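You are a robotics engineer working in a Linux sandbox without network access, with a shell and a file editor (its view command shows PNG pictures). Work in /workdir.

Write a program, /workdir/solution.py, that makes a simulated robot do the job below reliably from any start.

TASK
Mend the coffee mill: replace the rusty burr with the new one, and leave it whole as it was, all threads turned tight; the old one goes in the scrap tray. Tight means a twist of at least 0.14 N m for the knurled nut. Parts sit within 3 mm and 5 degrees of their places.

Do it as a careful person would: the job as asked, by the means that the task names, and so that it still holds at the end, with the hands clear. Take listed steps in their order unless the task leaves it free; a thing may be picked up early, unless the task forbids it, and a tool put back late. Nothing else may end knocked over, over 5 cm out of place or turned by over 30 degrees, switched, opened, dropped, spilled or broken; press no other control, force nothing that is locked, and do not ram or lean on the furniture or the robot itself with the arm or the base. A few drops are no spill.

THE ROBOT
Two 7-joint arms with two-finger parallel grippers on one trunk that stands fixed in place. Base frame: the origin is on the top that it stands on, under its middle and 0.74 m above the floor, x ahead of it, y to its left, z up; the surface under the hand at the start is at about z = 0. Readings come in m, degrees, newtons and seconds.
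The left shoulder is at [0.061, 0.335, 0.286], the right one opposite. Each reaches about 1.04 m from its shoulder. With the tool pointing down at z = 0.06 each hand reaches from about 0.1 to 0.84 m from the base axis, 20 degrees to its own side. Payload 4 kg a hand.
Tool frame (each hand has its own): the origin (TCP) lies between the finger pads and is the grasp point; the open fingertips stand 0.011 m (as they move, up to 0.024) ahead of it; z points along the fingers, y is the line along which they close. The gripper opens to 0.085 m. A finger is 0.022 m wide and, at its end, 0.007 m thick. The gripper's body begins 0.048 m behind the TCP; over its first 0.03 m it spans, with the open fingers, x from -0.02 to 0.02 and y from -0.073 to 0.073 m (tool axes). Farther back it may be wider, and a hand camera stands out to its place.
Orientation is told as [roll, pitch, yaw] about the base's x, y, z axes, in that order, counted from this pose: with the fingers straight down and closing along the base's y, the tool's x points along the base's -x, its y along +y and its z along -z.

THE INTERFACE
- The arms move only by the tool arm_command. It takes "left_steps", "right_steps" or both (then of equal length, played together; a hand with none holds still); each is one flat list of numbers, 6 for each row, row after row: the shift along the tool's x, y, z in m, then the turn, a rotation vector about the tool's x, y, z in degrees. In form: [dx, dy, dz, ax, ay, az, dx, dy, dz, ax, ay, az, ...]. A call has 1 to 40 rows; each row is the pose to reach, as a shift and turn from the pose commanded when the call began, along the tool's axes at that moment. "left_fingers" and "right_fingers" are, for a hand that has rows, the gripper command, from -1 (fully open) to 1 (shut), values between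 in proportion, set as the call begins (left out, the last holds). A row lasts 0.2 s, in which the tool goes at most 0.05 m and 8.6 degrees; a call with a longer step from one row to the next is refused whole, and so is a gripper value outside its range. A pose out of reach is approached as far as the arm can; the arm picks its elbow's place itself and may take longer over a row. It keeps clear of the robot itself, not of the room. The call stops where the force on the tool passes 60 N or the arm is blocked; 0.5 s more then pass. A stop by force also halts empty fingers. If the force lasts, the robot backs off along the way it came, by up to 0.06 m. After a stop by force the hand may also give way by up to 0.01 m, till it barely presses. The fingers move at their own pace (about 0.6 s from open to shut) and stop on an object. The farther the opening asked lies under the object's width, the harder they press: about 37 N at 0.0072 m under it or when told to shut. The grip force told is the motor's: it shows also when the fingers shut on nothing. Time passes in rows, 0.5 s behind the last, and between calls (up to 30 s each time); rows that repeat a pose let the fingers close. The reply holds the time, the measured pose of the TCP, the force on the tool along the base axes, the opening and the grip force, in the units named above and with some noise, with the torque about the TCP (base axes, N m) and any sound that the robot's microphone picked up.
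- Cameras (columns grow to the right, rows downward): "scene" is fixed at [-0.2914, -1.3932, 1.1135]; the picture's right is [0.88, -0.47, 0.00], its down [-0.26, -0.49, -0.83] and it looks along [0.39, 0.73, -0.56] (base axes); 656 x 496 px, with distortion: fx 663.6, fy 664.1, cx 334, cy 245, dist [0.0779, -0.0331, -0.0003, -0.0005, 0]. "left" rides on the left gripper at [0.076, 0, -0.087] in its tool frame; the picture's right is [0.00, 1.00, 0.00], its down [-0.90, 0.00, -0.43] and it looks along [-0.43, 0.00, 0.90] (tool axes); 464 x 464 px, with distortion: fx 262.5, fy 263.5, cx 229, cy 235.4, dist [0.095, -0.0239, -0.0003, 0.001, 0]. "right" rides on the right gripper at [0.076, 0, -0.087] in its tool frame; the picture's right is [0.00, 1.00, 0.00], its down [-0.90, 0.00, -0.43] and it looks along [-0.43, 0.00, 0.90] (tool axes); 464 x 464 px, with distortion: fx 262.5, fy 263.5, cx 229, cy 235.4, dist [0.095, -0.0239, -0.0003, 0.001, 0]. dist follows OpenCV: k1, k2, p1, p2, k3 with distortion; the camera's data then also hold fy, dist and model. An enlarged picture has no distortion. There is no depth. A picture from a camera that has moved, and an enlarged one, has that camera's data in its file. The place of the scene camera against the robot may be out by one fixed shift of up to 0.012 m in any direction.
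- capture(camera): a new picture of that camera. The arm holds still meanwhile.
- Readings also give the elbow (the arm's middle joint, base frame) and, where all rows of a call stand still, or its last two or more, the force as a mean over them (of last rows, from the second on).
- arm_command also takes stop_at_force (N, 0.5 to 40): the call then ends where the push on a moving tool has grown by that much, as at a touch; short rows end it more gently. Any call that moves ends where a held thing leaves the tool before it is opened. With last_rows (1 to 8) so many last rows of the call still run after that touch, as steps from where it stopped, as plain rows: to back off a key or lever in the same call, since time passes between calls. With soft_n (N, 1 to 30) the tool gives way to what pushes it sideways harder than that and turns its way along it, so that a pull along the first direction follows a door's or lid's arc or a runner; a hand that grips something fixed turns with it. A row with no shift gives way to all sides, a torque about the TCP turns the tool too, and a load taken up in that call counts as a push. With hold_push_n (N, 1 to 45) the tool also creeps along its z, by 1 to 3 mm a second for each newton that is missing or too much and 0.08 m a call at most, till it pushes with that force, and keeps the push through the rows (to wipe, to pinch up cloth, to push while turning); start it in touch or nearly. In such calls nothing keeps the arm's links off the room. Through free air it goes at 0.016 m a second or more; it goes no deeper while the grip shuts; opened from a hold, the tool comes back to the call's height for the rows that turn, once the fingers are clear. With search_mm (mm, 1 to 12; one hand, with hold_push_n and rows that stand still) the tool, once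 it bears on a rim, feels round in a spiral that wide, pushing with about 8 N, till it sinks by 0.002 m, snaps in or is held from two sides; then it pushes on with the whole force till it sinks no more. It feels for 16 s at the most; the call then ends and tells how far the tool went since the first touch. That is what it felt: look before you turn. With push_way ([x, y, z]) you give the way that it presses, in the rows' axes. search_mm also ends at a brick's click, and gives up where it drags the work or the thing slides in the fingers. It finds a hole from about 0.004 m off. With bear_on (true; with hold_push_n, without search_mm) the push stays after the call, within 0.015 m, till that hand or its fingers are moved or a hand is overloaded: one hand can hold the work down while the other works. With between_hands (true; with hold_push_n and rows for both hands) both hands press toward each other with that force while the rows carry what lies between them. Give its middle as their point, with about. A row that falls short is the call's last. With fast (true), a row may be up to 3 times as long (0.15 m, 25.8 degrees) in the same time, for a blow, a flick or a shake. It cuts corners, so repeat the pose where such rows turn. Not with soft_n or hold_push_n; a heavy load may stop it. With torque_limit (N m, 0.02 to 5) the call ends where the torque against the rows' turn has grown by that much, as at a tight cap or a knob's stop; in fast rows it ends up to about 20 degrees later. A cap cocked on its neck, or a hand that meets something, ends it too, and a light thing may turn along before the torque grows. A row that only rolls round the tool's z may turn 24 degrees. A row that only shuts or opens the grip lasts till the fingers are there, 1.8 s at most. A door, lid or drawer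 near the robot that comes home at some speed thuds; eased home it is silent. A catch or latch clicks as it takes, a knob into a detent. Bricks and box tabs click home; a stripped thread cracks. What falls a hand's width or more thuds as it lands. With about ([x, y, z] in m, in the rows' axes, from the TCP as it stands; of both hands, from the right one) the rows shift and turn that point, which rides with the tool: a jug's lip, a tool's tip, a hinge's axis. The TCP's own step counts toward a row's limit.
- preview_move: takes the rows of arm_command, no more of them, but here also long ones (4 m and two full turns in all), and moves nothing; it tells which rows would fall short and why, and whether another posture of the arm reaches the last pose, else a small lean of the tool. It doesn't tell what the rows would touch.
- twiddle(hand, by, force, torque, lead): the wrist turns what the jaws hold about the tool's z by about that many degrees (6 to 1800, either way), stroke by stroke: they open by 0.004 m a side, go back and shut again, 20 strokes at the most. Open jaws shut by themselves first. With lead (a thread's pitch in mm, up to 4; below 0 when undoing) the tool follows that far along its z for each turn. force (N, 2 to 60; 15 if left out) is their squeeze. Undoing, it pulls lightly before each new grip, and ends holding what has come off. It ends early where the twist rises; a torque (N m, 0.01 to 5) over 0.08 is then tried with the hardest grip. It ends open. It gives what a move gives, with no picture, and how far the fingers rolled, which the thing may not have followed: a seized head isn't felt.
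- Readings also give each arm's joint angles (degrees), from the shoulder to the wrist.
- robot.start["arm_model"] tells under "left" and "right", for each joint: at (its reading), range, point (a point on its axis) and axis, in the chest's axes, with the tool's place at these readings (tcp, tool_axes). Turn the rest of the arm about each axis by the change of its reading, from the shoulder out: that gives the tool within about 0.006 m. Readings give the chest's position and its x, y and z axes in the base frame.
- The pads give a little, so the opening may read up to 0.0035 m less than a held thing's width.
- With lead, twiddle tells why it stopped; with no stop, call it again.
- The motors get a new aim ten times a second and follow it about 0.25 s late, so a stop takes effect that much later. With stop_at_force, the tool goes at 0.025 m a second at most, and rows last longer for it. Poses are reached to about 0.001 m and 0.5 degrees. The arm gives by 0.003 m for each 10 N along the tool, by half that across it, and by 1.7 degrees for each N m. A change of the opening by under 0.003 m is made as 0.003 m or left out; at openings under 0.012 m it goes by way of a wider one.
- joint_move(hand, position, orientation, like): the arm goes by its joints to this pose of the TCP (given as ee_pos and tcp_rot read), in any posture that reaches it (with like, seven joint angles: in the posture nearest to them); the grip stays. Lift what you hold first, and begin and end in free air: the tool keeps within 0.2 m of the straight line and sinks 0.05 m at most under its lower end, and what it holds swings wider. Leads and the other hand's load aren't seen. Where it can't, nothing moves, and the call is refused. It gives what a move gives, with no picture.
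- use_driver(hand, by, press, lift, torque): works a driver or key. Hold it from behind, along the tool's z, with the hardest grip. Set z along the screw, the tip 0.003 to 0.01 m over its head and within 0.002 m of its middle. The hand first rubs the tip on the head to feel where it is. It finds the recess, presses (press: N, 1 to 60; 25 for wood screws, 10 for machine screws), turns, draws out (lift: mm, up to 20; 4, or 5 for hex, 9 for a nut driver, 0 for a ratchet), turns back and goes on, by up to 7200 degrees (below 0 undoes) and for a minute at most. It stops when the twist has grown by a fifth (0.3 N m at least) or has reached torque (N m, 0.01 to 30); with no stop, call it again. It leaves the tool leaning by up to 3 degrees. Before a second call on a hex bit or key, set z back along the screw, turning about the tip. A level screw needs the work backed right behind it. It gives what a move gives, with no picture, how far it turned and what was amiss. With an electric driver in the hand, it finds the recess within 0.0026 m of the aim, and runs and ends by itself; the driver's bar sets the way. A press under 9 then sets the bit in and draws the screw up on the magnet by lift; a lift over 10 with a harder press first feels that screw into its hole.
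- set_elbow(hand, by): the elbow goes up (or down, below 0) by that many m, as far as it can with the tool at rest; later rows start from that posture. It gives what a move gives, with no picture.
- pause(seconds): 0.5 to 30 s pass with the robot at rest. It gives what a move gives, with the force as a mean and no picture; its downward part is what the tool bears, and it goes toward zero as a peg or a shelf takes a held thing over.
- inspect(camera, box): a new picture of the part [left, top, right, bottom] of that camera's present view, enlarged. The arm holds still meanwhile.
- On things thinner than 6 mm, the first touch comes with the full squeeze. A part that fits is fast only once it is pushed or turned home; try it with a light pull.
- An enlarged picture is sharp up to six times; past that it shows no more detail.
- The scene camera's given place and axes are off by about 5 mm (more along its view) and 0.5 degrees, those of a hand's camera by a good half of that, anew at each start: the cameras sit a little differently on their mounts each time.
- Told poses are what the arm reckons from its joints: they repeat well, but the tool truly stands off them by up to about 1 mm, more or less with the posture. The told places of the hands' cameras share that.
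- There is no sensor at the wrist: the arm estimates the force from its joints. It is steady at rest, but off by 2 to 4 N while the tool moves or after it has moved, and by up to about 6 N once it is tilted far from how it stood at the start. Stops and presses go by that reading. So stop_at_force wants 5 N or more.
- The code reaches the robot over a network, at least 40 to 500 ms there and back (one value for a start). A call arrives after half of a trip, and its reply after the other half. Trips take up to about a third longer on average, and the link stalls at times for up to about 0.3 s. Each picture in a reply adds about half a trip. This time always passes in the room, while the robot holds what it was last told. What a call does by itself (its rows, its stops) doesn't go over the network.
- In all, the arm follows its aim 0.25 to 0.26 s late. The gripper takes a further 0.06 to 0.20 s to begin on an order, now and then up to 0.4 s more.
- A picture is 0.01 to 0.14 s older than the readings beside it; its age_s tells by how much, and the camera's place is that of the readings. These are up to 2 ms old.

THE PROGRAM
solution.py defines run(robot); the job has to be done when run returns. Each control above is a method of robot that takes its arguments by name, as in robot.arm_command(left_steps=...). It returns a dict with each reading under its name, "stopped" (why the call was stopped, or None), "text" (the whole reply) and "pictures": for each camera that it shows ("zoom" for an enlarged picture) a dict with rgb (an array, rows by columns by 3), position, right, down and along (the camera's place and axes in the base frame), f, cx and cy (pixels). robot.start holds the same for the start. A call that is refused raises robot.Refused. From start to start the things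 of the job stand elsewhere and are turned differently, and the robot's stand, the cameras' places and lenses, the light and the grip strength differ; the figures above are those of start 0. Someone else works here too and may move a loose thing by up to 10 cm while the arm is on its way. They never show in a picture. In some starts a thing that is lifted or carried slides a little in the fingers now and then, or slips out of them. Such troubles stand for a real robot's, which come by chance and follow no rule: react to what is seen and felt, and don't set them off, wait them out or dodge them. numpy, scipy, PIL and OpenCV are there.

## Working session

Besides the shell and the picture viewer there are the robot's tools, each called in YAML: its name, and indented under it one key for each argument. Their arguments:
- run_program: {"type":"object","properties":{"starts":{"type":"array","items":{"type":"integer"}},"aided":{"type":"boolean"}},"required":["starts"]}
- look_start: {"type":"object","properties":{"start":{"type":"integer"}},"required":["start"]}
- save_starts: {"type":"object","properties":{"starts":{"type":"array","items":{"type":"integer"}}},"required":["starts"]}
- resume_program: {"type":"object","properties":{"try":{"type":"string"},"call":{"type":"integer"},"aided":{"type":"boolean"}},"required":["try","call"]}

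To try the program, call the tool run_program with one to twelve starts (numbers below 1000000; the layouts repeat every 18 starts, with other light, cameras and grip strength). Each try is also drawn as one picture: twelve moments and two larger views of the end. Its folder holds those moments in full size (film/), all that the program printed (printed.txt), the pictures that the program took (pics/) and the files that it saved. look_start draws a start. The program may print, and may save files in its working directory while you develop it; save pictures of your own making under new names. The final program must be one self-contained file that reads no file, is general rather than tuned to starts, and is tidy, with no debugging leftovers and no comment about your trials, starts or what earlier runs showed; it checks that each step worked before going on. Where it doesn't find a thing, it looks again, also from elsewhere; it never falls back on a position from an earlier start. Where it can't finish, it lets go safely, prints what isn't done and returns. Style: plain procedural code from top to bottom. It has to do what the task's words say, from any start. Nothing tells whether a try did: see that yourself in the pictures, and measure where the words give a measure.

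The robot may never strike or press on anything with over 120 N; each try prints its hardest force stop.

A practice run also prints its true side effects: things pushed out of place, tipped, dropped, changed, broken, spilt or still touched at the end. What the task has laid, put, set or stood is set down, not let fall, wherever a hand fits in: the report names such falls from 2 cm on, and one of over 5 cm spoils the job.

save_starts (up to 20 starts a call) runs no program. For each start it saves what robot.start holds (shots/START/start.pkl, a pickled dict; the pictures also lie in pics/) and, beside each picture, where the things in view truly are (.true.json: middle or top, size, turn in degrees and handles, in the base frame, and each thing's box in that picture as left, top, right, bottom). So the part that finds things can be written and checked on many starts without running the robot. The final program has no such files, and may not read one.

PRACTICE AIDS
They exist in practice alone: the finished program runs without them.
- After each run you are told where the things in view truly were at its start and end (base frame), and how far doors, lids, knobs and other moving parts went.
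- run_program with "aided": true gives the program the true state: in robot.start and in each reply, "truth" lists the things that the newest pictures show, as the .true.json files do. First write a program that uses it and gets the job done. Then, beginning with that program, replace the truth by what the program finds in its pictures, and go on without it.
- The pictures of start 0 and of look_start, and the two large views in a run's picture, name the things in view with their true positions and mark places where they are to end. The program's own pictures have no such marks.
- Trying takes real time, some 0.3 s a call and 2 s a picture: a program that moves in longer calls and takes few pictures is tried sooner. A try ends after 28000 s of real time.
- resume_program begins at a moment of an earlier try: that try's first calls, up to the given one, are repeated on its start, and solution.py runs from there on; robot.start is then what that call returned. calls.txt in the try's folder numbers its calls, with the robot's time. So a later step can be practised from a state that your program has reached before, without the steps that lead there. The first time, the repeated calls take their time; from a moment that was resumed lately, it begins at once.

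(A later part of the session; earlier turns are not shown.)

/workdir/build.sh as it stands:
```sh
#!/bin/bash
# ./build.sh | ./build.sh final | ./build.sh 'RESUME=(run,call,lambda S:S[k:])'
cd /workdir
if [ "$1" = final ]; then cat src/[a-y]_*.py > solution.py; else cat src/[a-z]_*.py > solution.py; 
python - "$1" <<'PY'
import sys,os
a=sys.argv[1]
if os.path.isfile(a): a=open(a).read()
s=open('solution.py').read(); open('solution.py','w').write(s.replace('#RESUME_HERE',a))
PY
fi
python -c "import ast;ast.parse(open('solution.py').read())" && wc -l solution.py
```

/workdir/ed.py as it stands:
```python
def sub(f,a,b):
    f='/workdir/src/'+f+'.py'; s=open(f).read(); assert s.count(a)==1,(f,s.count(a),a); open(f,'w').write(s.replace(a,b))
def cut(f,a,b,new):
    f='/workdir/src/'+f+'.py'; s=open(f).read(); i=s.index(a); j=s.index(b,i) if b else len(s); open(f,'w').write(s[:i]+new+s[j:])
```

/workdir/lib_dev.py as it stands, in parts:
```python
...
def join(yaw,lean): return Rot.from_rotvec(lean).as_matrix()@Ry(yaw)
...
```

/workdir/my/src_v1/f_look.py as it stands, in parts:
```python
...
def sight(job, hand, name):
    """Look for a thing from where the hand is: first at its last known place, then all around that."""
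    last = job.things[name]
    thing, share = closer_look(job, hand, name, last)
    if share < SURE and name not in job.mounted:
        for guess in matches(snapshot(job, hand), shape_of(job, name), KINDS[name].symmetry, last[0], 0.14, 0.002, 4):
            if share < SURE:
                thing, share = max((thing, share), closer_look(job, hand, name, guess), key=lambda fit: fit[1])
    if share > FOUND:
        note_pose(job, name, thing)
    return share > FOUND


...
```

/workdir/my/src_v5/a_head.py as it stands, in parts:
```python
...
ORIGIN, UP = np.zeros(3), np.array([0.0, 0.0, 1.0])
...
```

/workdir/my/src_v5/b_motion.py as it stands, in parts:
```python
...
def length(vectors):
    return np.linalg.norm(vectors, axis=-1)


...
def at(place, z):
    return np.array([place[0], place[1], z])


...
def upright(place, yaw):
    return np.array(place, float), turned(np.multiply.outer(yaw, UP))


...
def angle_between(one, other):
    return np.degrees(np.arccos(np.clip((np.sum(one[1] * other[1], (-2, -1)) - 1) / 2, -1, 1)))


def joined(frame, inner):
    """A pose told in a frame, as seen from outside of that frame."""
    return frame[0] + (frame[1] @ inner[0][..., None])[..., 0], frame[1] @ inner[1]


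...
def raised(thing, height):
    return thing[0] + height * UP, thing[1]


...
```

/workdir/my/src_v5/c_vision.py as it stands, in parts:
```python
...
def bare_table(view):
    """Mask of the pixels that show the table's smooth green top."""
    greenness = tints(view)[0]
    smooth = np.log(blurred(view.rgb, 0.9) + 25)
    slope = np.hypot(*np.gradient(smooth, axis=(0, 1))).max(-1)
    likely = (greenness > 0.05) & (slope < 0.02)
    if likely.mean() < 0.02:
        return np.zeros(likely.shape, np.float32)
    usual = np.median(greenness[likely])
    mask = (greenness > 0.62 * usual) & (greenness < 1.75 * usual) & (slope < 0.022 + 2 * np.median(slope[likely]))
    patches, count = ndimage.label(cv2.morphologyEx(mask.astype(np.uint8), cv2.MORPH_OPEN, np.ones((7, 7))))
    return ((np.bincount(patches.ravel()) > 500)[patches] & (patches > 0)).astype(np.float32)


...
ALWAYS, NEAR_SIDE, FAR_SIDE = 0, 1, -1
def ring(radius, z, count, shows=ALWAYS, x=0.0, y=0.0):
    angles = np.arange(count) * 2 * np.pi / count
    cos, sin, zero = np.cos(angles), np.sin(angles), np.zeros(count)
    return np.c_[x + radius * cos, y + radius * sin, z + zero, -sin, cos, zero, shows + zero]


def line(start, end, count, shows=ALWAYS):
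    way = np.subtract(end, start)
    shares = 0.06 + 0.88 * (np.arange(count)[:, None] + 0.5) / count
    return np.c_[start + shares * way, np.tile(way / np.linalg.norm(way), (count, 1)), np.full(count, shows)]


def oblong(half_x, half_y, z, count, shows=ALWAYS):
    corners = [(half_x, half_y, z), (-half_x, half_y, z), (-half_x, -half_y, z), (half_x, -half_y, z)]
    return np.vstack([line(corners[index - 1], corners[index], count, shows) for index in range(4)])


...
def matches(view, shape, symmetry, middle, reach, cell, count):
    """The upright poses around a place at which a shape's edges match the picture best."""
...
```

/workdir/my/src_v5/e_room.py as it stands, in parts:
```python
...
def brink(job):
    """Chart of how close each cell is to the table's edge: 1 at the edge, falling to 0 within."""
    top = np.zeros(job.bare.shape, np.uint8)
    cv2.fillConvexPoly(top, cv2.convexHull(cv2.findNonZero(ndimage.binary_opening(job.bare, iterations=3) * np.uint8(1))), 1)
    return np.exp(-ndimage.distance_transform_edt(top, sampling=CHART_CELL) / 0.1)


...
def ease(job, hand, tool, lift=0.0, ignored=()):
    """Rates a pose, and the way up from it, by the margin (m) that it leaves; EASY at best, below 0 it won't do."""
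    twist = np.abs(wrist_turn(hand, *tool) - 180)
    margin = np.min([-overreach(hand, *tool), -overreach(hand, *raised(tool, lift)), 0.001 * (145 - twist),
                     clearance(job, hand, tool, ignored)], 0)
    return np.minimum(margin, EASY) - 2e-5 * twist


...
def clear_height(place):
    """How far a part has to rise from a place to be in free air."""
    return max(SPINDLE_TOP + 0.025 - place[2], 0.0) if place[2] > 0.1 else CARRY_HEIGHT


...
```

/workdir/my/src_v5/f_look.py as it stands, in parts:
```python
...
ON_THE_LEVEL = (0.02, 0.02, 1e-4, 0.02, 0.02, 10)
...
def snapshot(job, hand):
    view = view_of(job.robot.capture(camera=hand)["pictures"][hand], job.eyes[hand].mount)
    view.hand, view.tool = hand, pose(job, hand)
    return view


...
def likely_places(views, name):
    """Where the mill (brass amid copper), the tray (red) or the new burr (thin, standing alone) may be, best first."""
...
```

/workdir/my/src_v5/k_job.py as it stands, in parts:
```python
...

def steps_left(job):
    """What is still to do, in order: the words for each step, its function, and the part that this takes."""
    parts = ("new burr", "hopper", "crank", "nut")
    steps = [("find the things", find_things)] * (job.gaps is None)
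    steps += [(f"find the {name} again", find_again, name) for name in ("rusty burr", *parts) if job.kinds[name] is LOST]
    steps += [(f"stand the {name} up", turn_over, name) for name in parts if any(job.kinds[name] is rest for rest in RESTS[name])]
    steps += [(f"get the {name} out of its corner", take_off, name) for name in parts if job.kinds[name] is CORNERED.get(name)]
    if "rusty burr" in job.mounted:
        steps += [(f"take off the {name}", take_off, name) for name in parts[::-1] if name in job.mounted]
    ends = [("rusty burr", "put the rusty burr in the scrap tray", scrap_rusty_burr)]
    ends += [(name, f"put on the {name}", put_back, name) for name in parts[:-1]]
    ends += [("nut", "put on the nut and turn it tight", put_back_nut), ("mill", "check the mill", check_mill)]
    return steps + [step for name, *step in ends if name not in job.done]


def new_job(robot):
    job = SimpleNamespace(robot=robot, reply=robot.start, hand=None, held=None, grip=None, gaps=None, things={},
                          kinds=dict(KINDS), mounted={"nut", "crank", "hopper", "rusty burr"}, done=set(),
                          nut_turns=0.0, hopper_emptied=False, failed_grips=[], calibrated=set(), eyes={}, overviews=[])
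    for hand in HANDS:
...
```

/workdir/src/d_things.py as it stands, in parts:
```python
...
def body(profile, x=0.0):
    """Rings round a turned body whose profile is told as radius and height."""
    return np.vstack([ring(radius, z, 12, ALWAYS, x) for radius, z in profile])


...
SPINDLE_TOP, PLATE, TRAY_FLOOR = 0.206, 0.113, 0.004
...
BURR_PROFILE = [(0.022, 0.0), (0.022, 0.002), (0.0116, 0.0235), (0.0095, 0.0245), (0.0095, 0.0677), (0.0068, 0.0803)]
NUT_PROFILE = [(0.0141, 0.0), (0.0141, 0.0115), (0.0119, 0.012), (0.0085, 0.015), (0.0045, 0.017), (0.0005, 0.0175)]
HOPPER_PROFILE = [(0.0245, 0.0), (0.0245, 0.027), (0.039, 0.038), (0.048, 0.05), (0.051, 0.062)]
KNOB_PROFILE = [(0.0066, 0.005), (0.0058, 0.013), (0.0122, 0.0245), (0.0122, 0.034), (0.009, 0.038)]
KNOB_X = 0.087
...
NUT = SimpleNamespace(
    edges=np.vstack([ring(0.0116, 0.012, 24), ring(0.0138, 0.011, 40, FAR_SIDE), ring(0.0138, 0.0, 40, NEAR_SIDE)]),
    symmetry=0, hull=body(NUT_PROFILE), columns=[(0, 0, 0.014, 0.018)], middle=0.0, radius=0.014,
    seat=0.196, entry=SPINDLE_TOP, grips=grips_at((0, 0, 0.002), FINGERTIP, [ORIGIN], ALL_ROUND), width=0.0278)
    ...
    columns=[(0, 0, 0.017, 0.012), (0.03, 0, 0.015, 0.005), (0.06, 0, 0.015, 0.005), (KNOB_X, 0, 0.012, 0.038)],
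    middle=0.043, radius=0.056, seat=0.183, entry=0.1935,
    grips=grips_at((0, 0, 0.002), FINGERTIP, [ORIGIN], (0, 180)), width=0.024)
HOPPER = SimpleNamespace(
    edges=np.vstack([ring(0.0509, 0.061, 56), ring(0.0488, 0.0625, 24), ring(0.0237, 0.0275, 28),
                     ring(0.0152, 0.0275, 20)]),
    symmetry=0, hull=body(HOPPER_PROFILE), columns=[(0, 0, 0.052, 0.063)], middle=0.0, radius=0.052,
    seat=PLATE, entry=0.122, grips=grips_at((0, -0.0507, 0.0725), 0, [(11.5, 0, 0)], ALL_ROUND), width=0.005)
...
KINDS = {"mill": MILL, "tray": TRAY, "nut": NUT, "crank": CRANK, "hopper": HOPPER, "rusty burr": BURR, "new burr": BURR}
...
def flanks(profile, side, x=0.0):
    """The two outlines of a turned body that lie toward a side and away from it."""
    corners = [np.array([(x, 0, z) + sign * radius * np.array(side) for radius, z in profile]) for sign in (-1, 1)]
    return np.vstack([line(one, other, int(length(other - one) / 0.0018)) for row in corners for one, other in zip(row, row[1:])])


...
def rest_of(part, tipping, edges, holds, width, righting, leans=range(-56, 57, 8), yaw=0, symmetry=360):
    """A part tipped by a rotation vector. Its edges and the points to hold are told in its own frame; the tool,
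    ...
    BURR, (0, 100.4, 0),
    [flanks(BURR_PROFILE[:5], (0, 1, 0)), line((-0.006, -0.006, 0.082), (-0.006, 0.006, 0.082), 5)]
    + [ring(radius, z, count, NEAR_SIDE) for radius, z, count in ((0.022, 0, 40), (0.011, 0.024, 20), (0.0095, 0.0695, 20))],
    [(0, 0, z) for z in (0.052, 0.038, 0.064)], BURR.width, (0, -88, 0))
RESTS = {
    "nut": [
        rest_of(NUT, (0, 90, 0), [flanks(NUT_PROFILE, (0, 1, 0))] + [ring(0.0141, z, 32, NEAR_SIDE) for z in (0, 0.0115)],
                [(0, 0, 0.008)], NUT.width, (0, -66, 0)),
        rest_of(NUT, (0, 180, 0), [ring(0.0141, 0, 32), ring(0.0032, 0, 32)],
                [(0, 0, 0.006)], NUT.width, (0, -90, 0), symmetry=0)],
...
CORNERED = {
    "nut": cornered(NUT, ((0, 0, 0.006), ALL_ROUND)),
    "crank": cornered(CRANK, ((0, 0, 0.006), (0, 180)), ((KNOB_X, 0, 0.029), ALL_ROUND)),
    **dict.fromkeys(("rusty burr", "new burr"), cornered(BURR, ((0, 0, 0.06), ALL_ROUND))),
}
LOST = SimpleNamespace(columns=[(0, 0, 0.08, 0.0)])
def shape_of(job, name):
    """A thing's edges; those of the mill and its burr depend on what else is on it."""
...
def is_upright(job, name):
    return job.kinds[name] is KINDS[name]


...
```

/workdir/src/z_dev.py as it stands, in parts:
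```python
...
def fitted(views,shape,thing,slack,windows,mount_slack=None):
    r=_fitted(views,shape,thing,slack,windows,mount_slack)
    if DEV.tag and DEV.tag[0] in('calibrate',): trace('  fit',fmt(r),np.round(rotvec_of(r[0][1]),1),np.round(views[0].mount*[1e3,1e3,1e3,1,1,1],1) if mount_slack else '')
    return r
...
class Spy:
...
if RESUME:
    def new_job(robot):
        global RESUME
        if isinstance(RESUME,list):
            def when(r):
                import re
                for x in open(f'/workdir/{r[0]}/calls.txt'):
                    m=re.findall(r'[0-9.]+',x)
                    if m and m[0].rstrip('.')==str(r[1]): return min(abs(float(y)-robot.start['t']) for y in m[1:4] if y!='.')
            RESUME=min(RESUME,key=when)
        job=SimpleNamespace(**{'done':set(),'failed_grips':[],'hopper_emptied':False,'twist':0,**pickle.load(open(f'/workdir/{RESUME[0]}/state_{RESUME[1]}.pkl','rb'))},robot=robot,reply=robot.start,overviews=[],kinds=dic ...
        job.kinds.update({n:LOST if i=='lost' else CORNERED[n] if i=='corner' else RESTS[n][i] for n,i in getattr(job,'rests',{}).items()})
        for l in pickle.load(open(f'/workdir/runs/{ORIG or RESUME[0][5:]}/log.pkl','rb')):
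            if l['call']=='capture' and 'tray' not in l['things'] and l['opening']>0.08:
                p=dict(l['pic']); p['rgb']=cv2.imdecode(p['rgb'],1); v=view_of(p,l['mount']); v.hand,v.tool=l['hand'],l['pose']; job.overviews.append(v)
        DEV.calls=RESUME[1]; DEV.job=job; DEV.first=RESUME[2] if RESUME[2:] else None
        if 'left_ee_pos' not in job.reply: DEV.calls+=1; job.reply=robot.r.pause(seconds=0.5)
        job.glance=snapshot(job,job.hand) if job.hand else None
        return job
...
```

```bash
cd /workdir && cat src/f_look.py
```

```text
# ---------------------------------------------------------------- looking

SURVEY = ((30, 0.33, 0.50, 10), (18, 0.60, 0.48, 35), (-25, 0.55, 0.48, 30), (-75, 0.42, 0.48, 20))
ON_THE_LEVEL = (0.02, 0.02, 1e-4, 0.02, 0.02, 10)
FOUND, SURE, PLAIN = 0.42, 0.5, 0.62        # shares of a shape's edges that show in a picture


def survey_pose(hand, bearing, reach, z, lean):
    """The bearing is told for the right arm, from its shoulder; the left arm mirrors it."""
    bearing *= 1 if hand == "right" else -1
    return at(SHOULDER[hand] + reach * heading(bearing), z), tool_axes(bearing + 180, lean * heading(bearing - 90))


def snapshot(job, hand):
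    view = view_of(job.robot.capture(camera=hand)["pictures"][hand], job.eyes[hand].mount)
    view.hand, view.tool = hand, pose(job, hand)
    return view


def close_up(job, hand, shape, thing, margin):
    """An enlarged picture of a shape at a pose and of a margin (m) around it, brightened if it is dark."""
    eye, tool = job.eyes[hand], pose(job, hand)
    points = placed(shape, joined(inverse(tool), thing))[:, :3]
    spots, size = pixels(eye, points), len(eye.rgb) - 1
    low, high = np.clip(spots.min(0), 0, size), np.clip(spots.max(0), 0, size)
    half = (high - low).max() / 2 + margin * eye.focal[0] / np.linalg.norm(points.mean(0) - eye.position)
    half = int(np.clip(half, size / 11, size / 2))
    x, y = (int(value) for value in np.clip((low + high) / 2, half, size - half))
    reply = job.robot.inspect(camera=hand, box=[x - half, y - half, x + half, y + half])
    view = view_of(reply["pictures"]["zoom"], eye.mount)
    view.rgb = view.rgb * np.clip(100 / (float(np.percentile(view.rgb, 70)) + 1), 1, 2.5).astype(np.float32)
    return view


def in_sight(job, hand, shape, thing):
    """Those edges of a shape at a pose that neither the fingers nor the held part hide from the hand's camera."""
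    eye, half = job.eyes[hand], job.reply[hand + "_opening"] / 2
    finger = np.array([(x, y, z) for x in (-0.012, 0.012) for y, z in
                       ((half, FINGERTIP), (half + 0.009, FINGERTIP), (half, -0.05), (half + 0.05, -0.05))])
    blocks = [finger, finger * (1, -1, 1)]
    if job.held:
        blocks.append(placed(job.kinds[job.held].hull, inverse(job.grip))[:, :3])
    spots = pixels(eye, placed(shape, joined(inverse(pose(job, hand)), thing))[:, :3])
    return shape[np.all([spatial.Delaunay(pixels(eye, block)).find_simplex(spots) < 0 for block in blocks], 0)]


def closer_look(job, hand, name, guess):
    """The pose of a thing that stands within a centimetre of a guess, and the share of its edges that show."""
    shape, kind = shape_of(job, name), job.kinds[name]
    view, fits = close_up(job, hand, shape, guess, 0.012), [(guess, 0.0)]
    for start in [guess] + (matches(view, shape, kind.symmetry, guess[0], 0.01, 0.0008, 2) if is_upright(job, name) else []):
        edges = in_sight(job, hand, shape, start)
        if len(edges) > len(shape) / 4:
            fits.append(fitted([view], edges, start, ON_THE_LEVEL, (0.002, 0.001)))
    thing, share = max(fits, key=lambda fit: fit[1])
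    return turned_least(job, name, kind, (at(thing[0], guess[0][2]), thing[1])), share


def sight(job, hand, name, enough=FOUND):
    """Look for a thing from where the hand is: first at its last known place, then all around that."""
    last = job.things[name]
    thing, share = closer_look(job, hand, name, last)
    if share < PLAIN and name not in job.mounted and is_upright(job, name):
        for guess in matches(snapshot(job, hand), shape_of(job, name), job.kinds[name].symmetry, last[0], 0.14, 0.002, 4):
            if share < PLAIN and is_vacant(job, name, guess[0]):
                thing, share = max((thing, share), closer_look(job, hand, name, guess), key=lambda fit: fit[1])
    if share > enough:
        note_pose(job, name, thing)
    return share > enough


def find(job, name):
    """See a thing with the hand at work, from other sides if need be. Returns whether it stood where it was thought to."""
    hand, before = job.hand, job.things[name]
    steady = name not in job.mounted or find(job, "mill")
    if not sight(job, hand, name):
        steady = False
        for tool in viewpoints(job, hand, job.things[name][0]):
            travel(job, hand, *tool, height=LOOK_Z)
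            if sight(job, hand, name):
                break
        else:
            raise Lost(name)
    after = job.things[name]
    return steady and apart(before[0], after[0]) < 0.012 and abs(wrapped(yaw_of(after) - yaw_of(before))) < 12


def height_of(job, name, guess):
    """The height of the foot of a thing that stands on the mill's axis."""
    shape = KINDS[name].edges
    view = close_up(job, job.hand, shape, guess, 0.012)
    fits = [fitted([view], shape, raised(guess, shift), (5e-5, 5e-5, 0.02, 0.02, 0.02, 1), (0.002, 0.001))
            for shift in (-0.008, -0.004, 0, 0.004, 0.008)]
    return max(fits, key=lambda fit: fit[1])[0][0][2]


def calibrate(job, hand):
    """Fit the mill's pose together with the camera's mount to views from several sides. Returns whether that worked."""
    shape, views = shape_of(job, "mill"), []
    tools = viewpoints(job, hand, job.things["mill"][0])
    for tool in tools:
        travel(job, hand, *tool, height=LOOK_Z if views else TRAVEL_Z)
        views.append(snapshot(job, hand))
        job.overviews.append(views[-1])
        if len(views) == 1:
            mill = matches(views[0], shape, 90, job.things["mill"][0], 0.14, 0.003, 1)[0]
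        views.append(close_up(job, hand, shape, mill, 0.008))
    if not views:
        return False
    mill, share = fitted(views, shape, mill, ON_THE_LEVEL, (0.008, 0.004, 0.002, 0.001), [0.003] * 3 + [0.4] * 3)
    if share > FOUND:
        note_pose(job, "mill", turned_least(job, "mill", MILL, (at(mill[0], 0), mill[1])))
    if share > SURE:
        job.eyes[hand].mount = views[0].mount
        job.calibrated.add(hand)
    return share > SURE


def take_turn(job, hand):
    """Make this the hand at work: the other one goes aside, and this one's camera gets calibrated."""
    if job.hand not in (None, hand):
        travel(job, job.hand, *survey_pose(job.hand, *SURVEY[-1]))
    job.hand = hand
    for _ in range(2):
        if hand not in job.calibrated:
            calibrate(job, hand)


def best_hand(job, places):
    """The hand that has these places most at arm's length; the one at work is preferred."""
    return min(HANDS, key=lambda hand: max(abs(apart(place, SHOULDER[hand]) - 0.48) for place in places)
               - 0.2 * (hand == job.hand))


def likely_places(views, name):
    """Where the mill (brass amid copper), the tray (red) or the new burr (thin, standing alone) may be, best first."""
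    cell, scores = 0.005, []
    cells = level_grid(CHART_MIDDLE, CHART_REACH, cell, 0)
    distance = np.hypot(*np.mgrid[-23:24, -23:24]) * cell

    def seen(view, mask, z, shift=0.0):
        return sampled(mask * past_the_fingers(view), pixels(view, cells + z * UP + shift))

    def spread(chart, inner, outer):
        band = ((distance >= inner) & (distance <= outer)).astype(np.float32)
        return cv2.filter2D(chart, -1, band / band.sum())

    for view in views:
        bare, (greenness, redness) = bare_table(view), tints(view)
        red = np.clip(4 * redness - 1, 0, 1)
        if name == "mill":
            brass = np.clip((2 * greenness + redness - 0.35) / 0.3, 0, 1) * ((redness > -0.05) & (redness < 0.42))
            scores.append(spread(seen(view, red, 0.172), 0.02, 0.046) * spread(seen(view, brass, 0.207), 0, 0.012))
        elif name == "tray":
            scores.append(spread(seen(view, red, 0.028), 0, 0.05) * spread(seen(view, bare, 0.02), 0.085, 0.11))
        else:
            away = cells - at(view.position, 0)
            away /= np.linalg.norm(away, axis=-1, keepdims=True) + 1e-9
            around = [(z, sign * gap * np.cross(away, UP)) for z, gap in ((0, 0.04), (0.04, 0.036), (0.08, 0.028))
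                      for sign in (-1, 1)] + [(0.085, 0.026 * away), (0, -0.04 * away)]
            scores.append(np.mean([seen(view, 1 - bare, z) for z in (0.01, 0.03, 0.05, 0.07)], 0)
                          * np.mean([seen(view, bare, z, shift) for z, shift in around], 0) ** 2)
    score = blurred(np.sort(scores, 0)[-3:].mean(0), 1.0)
    peaks = (score == ndimage.maximum_filter(score, 15)) & (score > 0.005)
    places = cells[peaks][np.argsort(-score[peaks])]
    return [place for place in places if min(apart(place, SHOULDER[hand]) for hand in HANDS) < 0.92]


def survey(job, sway):
    """Pictures of the whole table from both hands, which end aside."""
    views = [snapshot(job, hand) for hand in HANDS]
    for bearing, reach, z, lean in SURVEY:
        for hand in HANDS:
            travel(job, hand, *survey_pose(hand, bearing + sway, reach, z, lean))
            views.append(snapshot(job, hand))
    return views


def identify(job, name, place):
    """Go and see whether a thing is at a likely place."""
    job.things[name] = upright(place, 0)
    take_turn(job, best_hand(job, [place]))
    if name == "mill":
        seen = job.hand in job.calibrated
    else:
        tools = viewpoints(job, job.hand, place)
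        if tools:
            travel(job, job.hand, *tools[0])
            job.overviews.append(snapshot(job, job.hand))
        seen = bool(tools) and sight(job, job.hand, name, SURE)
    if not seen:
        del job.things[name]
    return seen


def find_things(job):
    """Find the mill, the new burr and the tray, and chart what else stands on the table."""
    for sway in (0, -12):
        views = survey(job, sway)
        job.overviews += views
        guesses = {name: likely_places(views, name)[:count] for name, count in (("mill", 3), ("new burr", 10), ("tray", 5))}
        job.hand = best_hand(job, [CHART_MIDDLE] + [places[0] for places in guesses.values() if places])
        for name, places in guesses.items():
            if name not in job.things and not any(identify(job, name, place) for place in places):
                break
            if name == "mill":
                note_parts(job)
        else:
            return chart_room(job)
    raise Unfinished(f"the {name} was not found")


def note_parts(job):
    """See which way the crank points, and keep the poses of the parts on the mill."""
    mill, arm, view = job.things["mill"], CRANK.edges[-32:], snapshot(job, job.hand)
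    crank = matches(view, arm, 360, at(mill[0], CRANK.seat), 0, 0.0015, 1)[0]
    crank = fitted([view], arm, crank, ON_THE_LEVEL, (0.002, 0.0015))[0]
    job.crank_turn = yaw_of(crank) - yaw_of(mill)
    job.things.update({name: seat_of(job, name) for name in job.mounted})
```

```bash
cd /workdir && ./build.sh final && awk 'length>120{print FILENAME":"FNR": "length}' src/[a-y]_*.py | tr '\n' ' '; python -m pyflakes solution.py 2>&1 | head; python - <<'E'
import ast,re
s=open('/workdir/solution.py').read(); t=ast.parse(s)
names=[n.name for n in t.body if isinstance(n,(ast.FunctionDef,ast.ClassDef))]
for n in t.body:
    if isinstance(n,ast.Assign):
        for x in n.targets:
            names+= [y.id for y in ast.walk(x) if isinstance(y,ast.Name)]
print([n for n in names if len(re.findall(r'\b'+n+r'\b',s))<2])
# unused locals / args
for f in t.body:
    if isinstance(f,ast.FunctionDef):
        st={x.id for x in ast.walk(f) if isinstance(x,ast.Name) and isinstance(x.ctx,ast.Store)}|{a.arg for a in f.args.args}
        ld={x.id for x in ast.walk(f) if isinstance(x,ast.Name) and isinstance(x.ctx,ast.Load)}
        u=st-ld-{'_'}
        if u: print(f.name,u)
E
```

```text
1669 solution.py
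src/c_vision.py:121: 122 src/d_things.py:46: 121 src/d_things.py:83: 130 src/d_things.py:121: 123 src/d_things.py:129: 125 src/d_things.py:133: 122 src/d_things.py:144: 129 src/e_room.py:76: 125 src/e_room.py:121: 128 src/e_room.py:134: 127 src/f_look.py:52: 125 src/f_look.py:65: 122 src/f_look.py:74: 123 src/f_look.py:202: 124 src/g_steps.py:71: 126 src/g_steps.py:128: 121 src/h_fallen.py:6: 123 src/h_fallen.py:26: 125 src/h_fallen.py:51: 124 src/h_fallen.py:55: 134 src/h_fallen.py:56: 138 src/k_job.py:93: 121 src/k_job.py:94: 130 src/k_job.py:95: 127 src/k_job.py:156: 121 
python3.13: No module named pyflakes
['run']
bare_table {'count'}
```

```bash
cd /workdir && awk 'length>120{print FILENAME":"FNR": "$0}' src/[a-y]_*.py; cat ed.py
```

```text
src/c_vision.py:121:             offsets, ways = (level[:, 0] + 1j * level[:, 1]) * turn / cell, ((level[:, 3] + 1j * level[:, 4]) * turn) ** 2
src/d_things.py:46:     symmetry=360, hull=np.vstack([oblong(0.012, 0.012, z, 4) for z in (0, 0.012)] + [line((0.01, 0, 0), (0.08, 0, 0), 5)]
src/d_things.py:83:     return np.vstack([line(one, other, int(length(other - one) / 0.0018)) for row in corners for one, other in zip(row, row[1:])])
src/d_things.py:121:     edges = [line(corners[index - 1], corners[index], 6) for index in range(4)] + [flanks(KNOB_PROFILE, (1, 0, 0), KNOB_X)]
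src/d_things.py:129:     + [ring(radius, z, count, NEAR_SIDE) for radius, z, count in ((0.022, 0, 40), (0.011, 0.024, 20), (0.0095, 0.0695, 20))],
src/d_things.py:133:         rest_of(NUT, (0, 90, 0), [flanks(NUT_PROFILE, (0, 1, 0))] + [ring(0.0141, z, 32, NEAR_SIDE) for z in (0, 0.0115)],
src/d_things.py:144:         rest_of(HOPPER, (0, 66, 0), [flanks(HOPPER_PROFILE, (0, 1, 0)), ring(0.0509, 0.062, 56), ring(0.0245, 0, 36, NEAR_SIDE)],
src/e_room.py:76:     cv2.fillConvexPoly(top, cv2.convexHull(cv2.findNonZero(ndimage.binary_opening(job.bare, iterations=3) * np.uint8(1))), 1)
src/e_room.py:121:     return ease(job, hand, joined(thing, grip), clear_height(place), {name} | ({"mill"} | job.mounted if on_spindle else set()))
src/e_room.py:134:     shunned = sum(0.015 * (angle_between(tools, tool) < 25) * (length(tools[0] - tool[0]) < 0.02) for tool in job.failed_grips)
src/f_look.py:52:     for start in [guess] + (matches(view, shape, kind.symmetry, guess[0], 0.01, 0.0008, 2) if is_upright(job, name) else []):
src/f_look.py:65:         for guess in matches(snapshot(job, hand), shape_of(job, name), job.kinds[name].symmetry, last[0], 0.14, 0.002, 4):
src/f_look.py:74:     """See a thing with the hand at work, from other sides if need be. Returns whether it stood where it was thought to."""
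src/f_look.py:202:         guesses = {name: likely_places(views, name)[:count] for name, count in (("mill", 3), ("new burr", 10), ("tray", 5))}
src/g_steps.py:71:     starts = [upright(side * grip[1][:, 0] - drop * UP, 0) for drop in (0, 0.003, 0.006, 0.01) for side in (0, -0.003, 0.003)]
src/g_steps.py:128:     """Stand the held part at a pose below the hand, and see that it stands. Returns False if something is in the way."""
src/h_fallen.py:6:     """Take an earlier overview anew. Returns the places at which the table has since been covered by something unknown."""
src/h_fallen.py:26:     ledges = [raised(job.things["tray"], TRAY_FLOOR)[0]] + [at(job.things["mill"][0], PLATE)] * ("hopper" not in job.mounted)
src/h_fallen.py:51:     """The share of edges found, the kind and the pose of whichever rest of a part best fits two of the views of a place."""
src/h_fallen.py:55:         for start in [start for view in views for start in matches(view, edges, kind.symmetry, place, 0.04 + kind.middle, 0.0015, 2)]:
src/h_fallen.py:56:             fits = sorted((fitted([view], edges, start, ON_THE_LEVEL, (0.003, 0.0015, 0.001)) for view in views), key=lambda fit: -fit[1])
src/k_job.py:93:     steps += [(f"find the {name} again", find_again, name) for name in ("rusty burr", *parts) if job.kinds[name] is LOST]
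src/k_job.py:94:     steps += [(f"stand the {name} up", turn_over, name) for name in parts if any(job.kinds[name] is rest for rest in RESTS[name])]
src/k_job.py:95:     steps += [(f"get the {name} out of its corner", take_off, name) for name in parts if job.kinds[name] is CORNERED.get(name)]
src/k_job.py:156:         print(f"Stopped: {trouble}. Not done: {'; '.join(step[0] for step in steps_left(job)) or 'take the hand away'}.")
def sub(f,a,b):
    f='/workdir/src/'+f+'.py'; s=open(f).read(); assert s.count(a)==1,(f,s.count(a),a); open(f,'w').write(s.replace(a,b))
def cut(f,a,b,new):
    f='/workdir/src/'+f+'.py'; s=open(f).read(); i=s.index(a); j=s.index(b,i) if b else len(s); open(f,'w').write(s[:i]+new+s[j:])
```

```bash
cd /workdir && python - <<'E'
from ed import *
sub('c_vision','''            offsets, ways = (level[:, 0] + 1j * level[:, 1]) * turn / cell, ((level[:, 3] + 1j * level[:, 4]) * turn) ** 2
''','''            offsets = (level[:, 0] + 1j * level[:, 1]) * turn / cell
            ways = ((level[:, 3] + 1j * level[:, 4]) * turn) ** 2
''')
sub('c_vision','''    patches, count = ndimage.label(cv2.morphologyEx(mask.astype(np.uint8), cv2.MORPH_OPEN, np.ones((7, 7))))''','''    patches = ndimage.label(cv2.morphologyEx(mask.astype(np.uint8), cv2.MORPH_OPEN, np.ones((7, 7))))[0]''')
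sub('d_things','''    symmetry=360, hull=np.vstack([oblong(0.012, 0.012, z, 4) for z in (0, 0.012)] + [line((0.01, 0, 0), (0.08, 0, 0), 5)]
                                 + [body([(0.009, 0)] + KNOB_PROFILE, KNOB_X)]),
''','''    hull=np.vstack([oblong(0.012, 0.012, z, 4) for z in (0, 0.012)]
                   + [line((0.01, 0, 0), (0.08, 0, 0), 5), body([(0.009, 0)] + KNOB_PROFILE, KNOB_X)]),
''')
sub('d_things','''    middle=0.043, radius=0.056, seat=0.183''','''    symmetry=360, middle=0.043, radius=0.056, seat=0.183''')
sub('d_things','''    return np.vstack([line(one, other, int(length(other - one) / 0.0018)) for row in corners for one, other in zip(row, row[1:])])''','''    return np.vstack([line(one, other, int(length(other - one) / 0.0018))
                      for row in corners for one, other in zip(row, row[1:])])''')
sub('d_things','''    edges = [line(corners[index - 1], corners[index], 6) for index in range(4)] + [flanks(KNOB_PROFILE, (1, 0, 0), KNOB_X)]
''','''    edges = [line(corners[index - 1], corners[index], 6) for index in range(4)]
    edges += [flanks(KNOB_PROFILE, (1, 0, 0), KNOB_X)]
''')
sub('d_things','''    [flanks(BURR_PROFILE[:5], (0, 1, 0)), line((-0.006, -0.006, 0.082), (-0.006, 0.006, 0.082), 5)]
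    + [ring(radius, z, count, NEAR_SIDE) for radius, z, count in ((0.022, 0, 40), (0.011, 0.024, 20), (0.0095, 0.0695, 20))],
''','''    [flanks(BURR_PROFILE[:5], (0, 1, 0)), line((-0.006, -0.006, 0.082), (-0.006, 0.006, 0.082), 5),
     ring(0.022, 0, 40, NEAR_SIDE), ring(0.011, 0.024, 20, NEAR_SIDE), ring(0.0095, 0.0695, 20, NEAR_SIDE)],
''')
sub('d_things','''        rest_of(NUT, (0, 90, 0), [flanks(NUT_PROFILE, (0, 1, 0))] + [ring(0.0141, z, 32, NEAR_SIDE) for z in (0, 0.0115)],
''','''        rest_of(NUT, (0, 90, 0),
                [flanks(NUT_PROFILE, (0, 1, 0))] + [ring(0.0141, z, 32, NEAR_SIDE) for z in (0, 0.0115)],
''')
sub('d_things','''        rest_of(HOPPER, (0, 66, 0), [flanks(HOPPER_PROFILE, (0, 1, 0)), ring(0.0509, 0.062, 56), ring(0.0245, 0, 36, NEAR_SIDE)],
''','''        rest_of(HOPPER, (0, 66, 0),
                [flanks(HOPPER_PROFILE, (0, 1, 0)), ring(0.0509, 0.062, 56), ring(0.0245, 0, 36, NEAR_SIDE)],
''')
sub('e_room','''    top = np.zeros(job.bare.shape, np.uint8)
    cv2.fillConvexPoly(top, cv2.convexHull(cv2.findNonZero(ndimage.binary_opening(job.bare, iterations=3) * np.uint8(1))), 1)
''','''    top = ndimage.binary_opening(job.bare, iterations=3).astype(np.uint8)
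    cv2.fillConvexPoly(top, cv2.convexHull(cv2.findNonZero(top)), 1)
''')
sub('e_room','''    return ease(job, hand, joined(thing, grip), clear_height(place), {name} | ({"mill"} | job.mounted if on_spindle else set()))''','''    ignored = {name, "mill"} | job.mounted if on_spindle else {name}
    return ease(job, hand, joined(thing, grip), clear_height(place), ignored)''')
sub('e_room','''    shunned = sum(0.015 * (angle_between(tools, tool) < 25) * (length(tools[0] - tool[0]) < 0.02) for tool in job.failed_grips)''','''    shunned = sum(0.015 * (angle_between(tools, tool) < 25) * (length(tools[0] - tool[0]) < 0.02)
                  for tool in job.failed_grips)''')
sub('f_look','''    for start in [guess] + (matches(view, shape, kind.symmetry, guess[0], 0.01, 0.0008, 2) if is_upright(job, name) else []):
''','''    others = matches(view, shape, kind.symmetry, guess[0], 0.01, 0.0008, 2) if is_upright(job, name) else []
    for start in [guess] + others:
''')
sub('f_look','''        for guess in matches(snapshot(job, hand), shape_of(job, name), job.kinds[name].symmetry, last[0], 0.14, 0.002, 4):
''','''        for guess in matches(snapshot(job, hand), shape_of(job, name), KINDS[name].symmetry, last[0], 0.14, 0.002, 4):
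''')
sub('f_look','''    """See a thing with the hand at work, from other sides if need be. Returns whether it stood where it was thought to."""''','''    """See a thing with the hand at work, from other sides if need be. Returns whether it stood as was thought."""''')
sub('f_look','''        guesses = {name: likely_places(views, name)[:count] for name, count in (("mill", 3), ("new burr", 10), ("tray", 5))}
''','''        guesses = {name: likely_places(views, name)[:count]
                   for name, count in (("mill", 3), ("new burr", 10), ("tray", 5))}
''')
sub('g_steps','''    starts = [upright(side * grip[1][:, 0] - drop * UP, 0) for drop in (0, 0.003, 0.006, 0.01) for side in (0, -0.003, 0.003)]''','''    starts = [upright(side * grip[1][:, 0] - drop * UP, 0)
              for drop in (0, 0.003, 0.006, 0.01) for side in (0, -0.003, 0.003)]''')
sub('g_steps','''see that it stands. Returns False if something is in the way."""''','''see that it stands. Returns False if it is held up."""''')
sub('h_fallen','''Returns the places at which the table has since been covered by something unknown."""''','''Returns the places at which something unknown has since covered the table."""''')
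sub('h_fallen','''    ledges = [raised(job.things["tray"], TRAY_FLOOR)[0]] + [at(job.things["mill"][0], PLATE)] * ("hopper" not in job.mounted)
''','''    ledges = [at(job.things["tray"][0], TRAY_FLOOR)]
    if "hopper" not in job.mounted:
        ledges.append(at(job.things["mill"][0], PLATE))
''')
sub('h_fallen','''    """The share of edges found, the kind and the pose of whichever rest of a part best fits two of the views of a place."""''','''    """The share of edges found, the kind and the pose of that rest of a part which best fits two views of a place."""''')
sub('h_fallen','''        for start in [start for view in views for start in matches(view, edges, kind.symmetry, place, 0.04 + kind.middle, 0.0015, 2)]:
            fits = sorted((fitted([view], edges, start, ON_THE_LEVEL, (0.003, 0.0015, 0.001)) for view in views), key=lambda fit: -fit[1])
''','''        starts = [matches(view, edges, kind.symmetry, place, 0.04 + kind.middle, 0.0015, 2) for view in views]
        for start in sum(starts, []):
            fits = [fitted([view], edges, start, ON_THE_LEVEL, (0.003, 0.0015, 0.001)) for view in views]
            fits.sort(key=lambda fit: -fit[1])
''')
cut('k_job','def steps_left(job):','def new_job(robot):','''def steps_left(job):
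    """What is still to do, in order: the words for each step, its function, and the part that this takes."""
    parts = ("new burr", "hopper", "crank", "nut")
    steps = [("find the things", find_things)] if job.gaps is None else []
    steps += [(f"find the {name} again", find_again, name)
              for name in ("rusty burr", *parts) if job.kinds[name] is LOST]
    steps += [(f"stand the {name} up", turn_over, name)
              for name in parts if any(job.kinds[name] is rest for rest in RESTS[name])]
    steps += [(f"get the {name} out of its corner", take_off, name)
              for name in parts if job.kinds[name] is CORNERED.get(name)]
    if "rusty burr" in job.mounted:
        steps += [(f"take off the {name}", take_off, name) for name in parts[::-1] if name in job.mounted]
    ends = [("rusty burr", "put the rusty burr in the scrap tray", scrap_rusty_burr)]
    ends += [(name, f"put on the {name}", put_back, name) for name in parts[:-1]]
    ends += [("nut", "put on the nut and turn it tight", put_back_nut), ("mill", "check the mill", check_mill)]
    return steps + [step for name, *step in ends if name not in job.done]


''')
sub('k_job','''        print(f"Stopped: {trouble}. Not done: {'; '.join(step[0] for step in steps_left(job)) or 'take the hand away'}.")
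''','''        undone = [step[0] for step in steps_left(job)] or ["take the hand away"]
        print(f"Stopped: {trouble}. Not done: {'; '.join(undone)}.")
''')
E
awk 'length>120{print FILENAME":"FNR": "$0}' src/[a-y]_*.py; ./build.sh && python -c "import solution" && rm -rf my/src_v6 && cp -r src my/src_v6
```

```text
1831 solution.py
```

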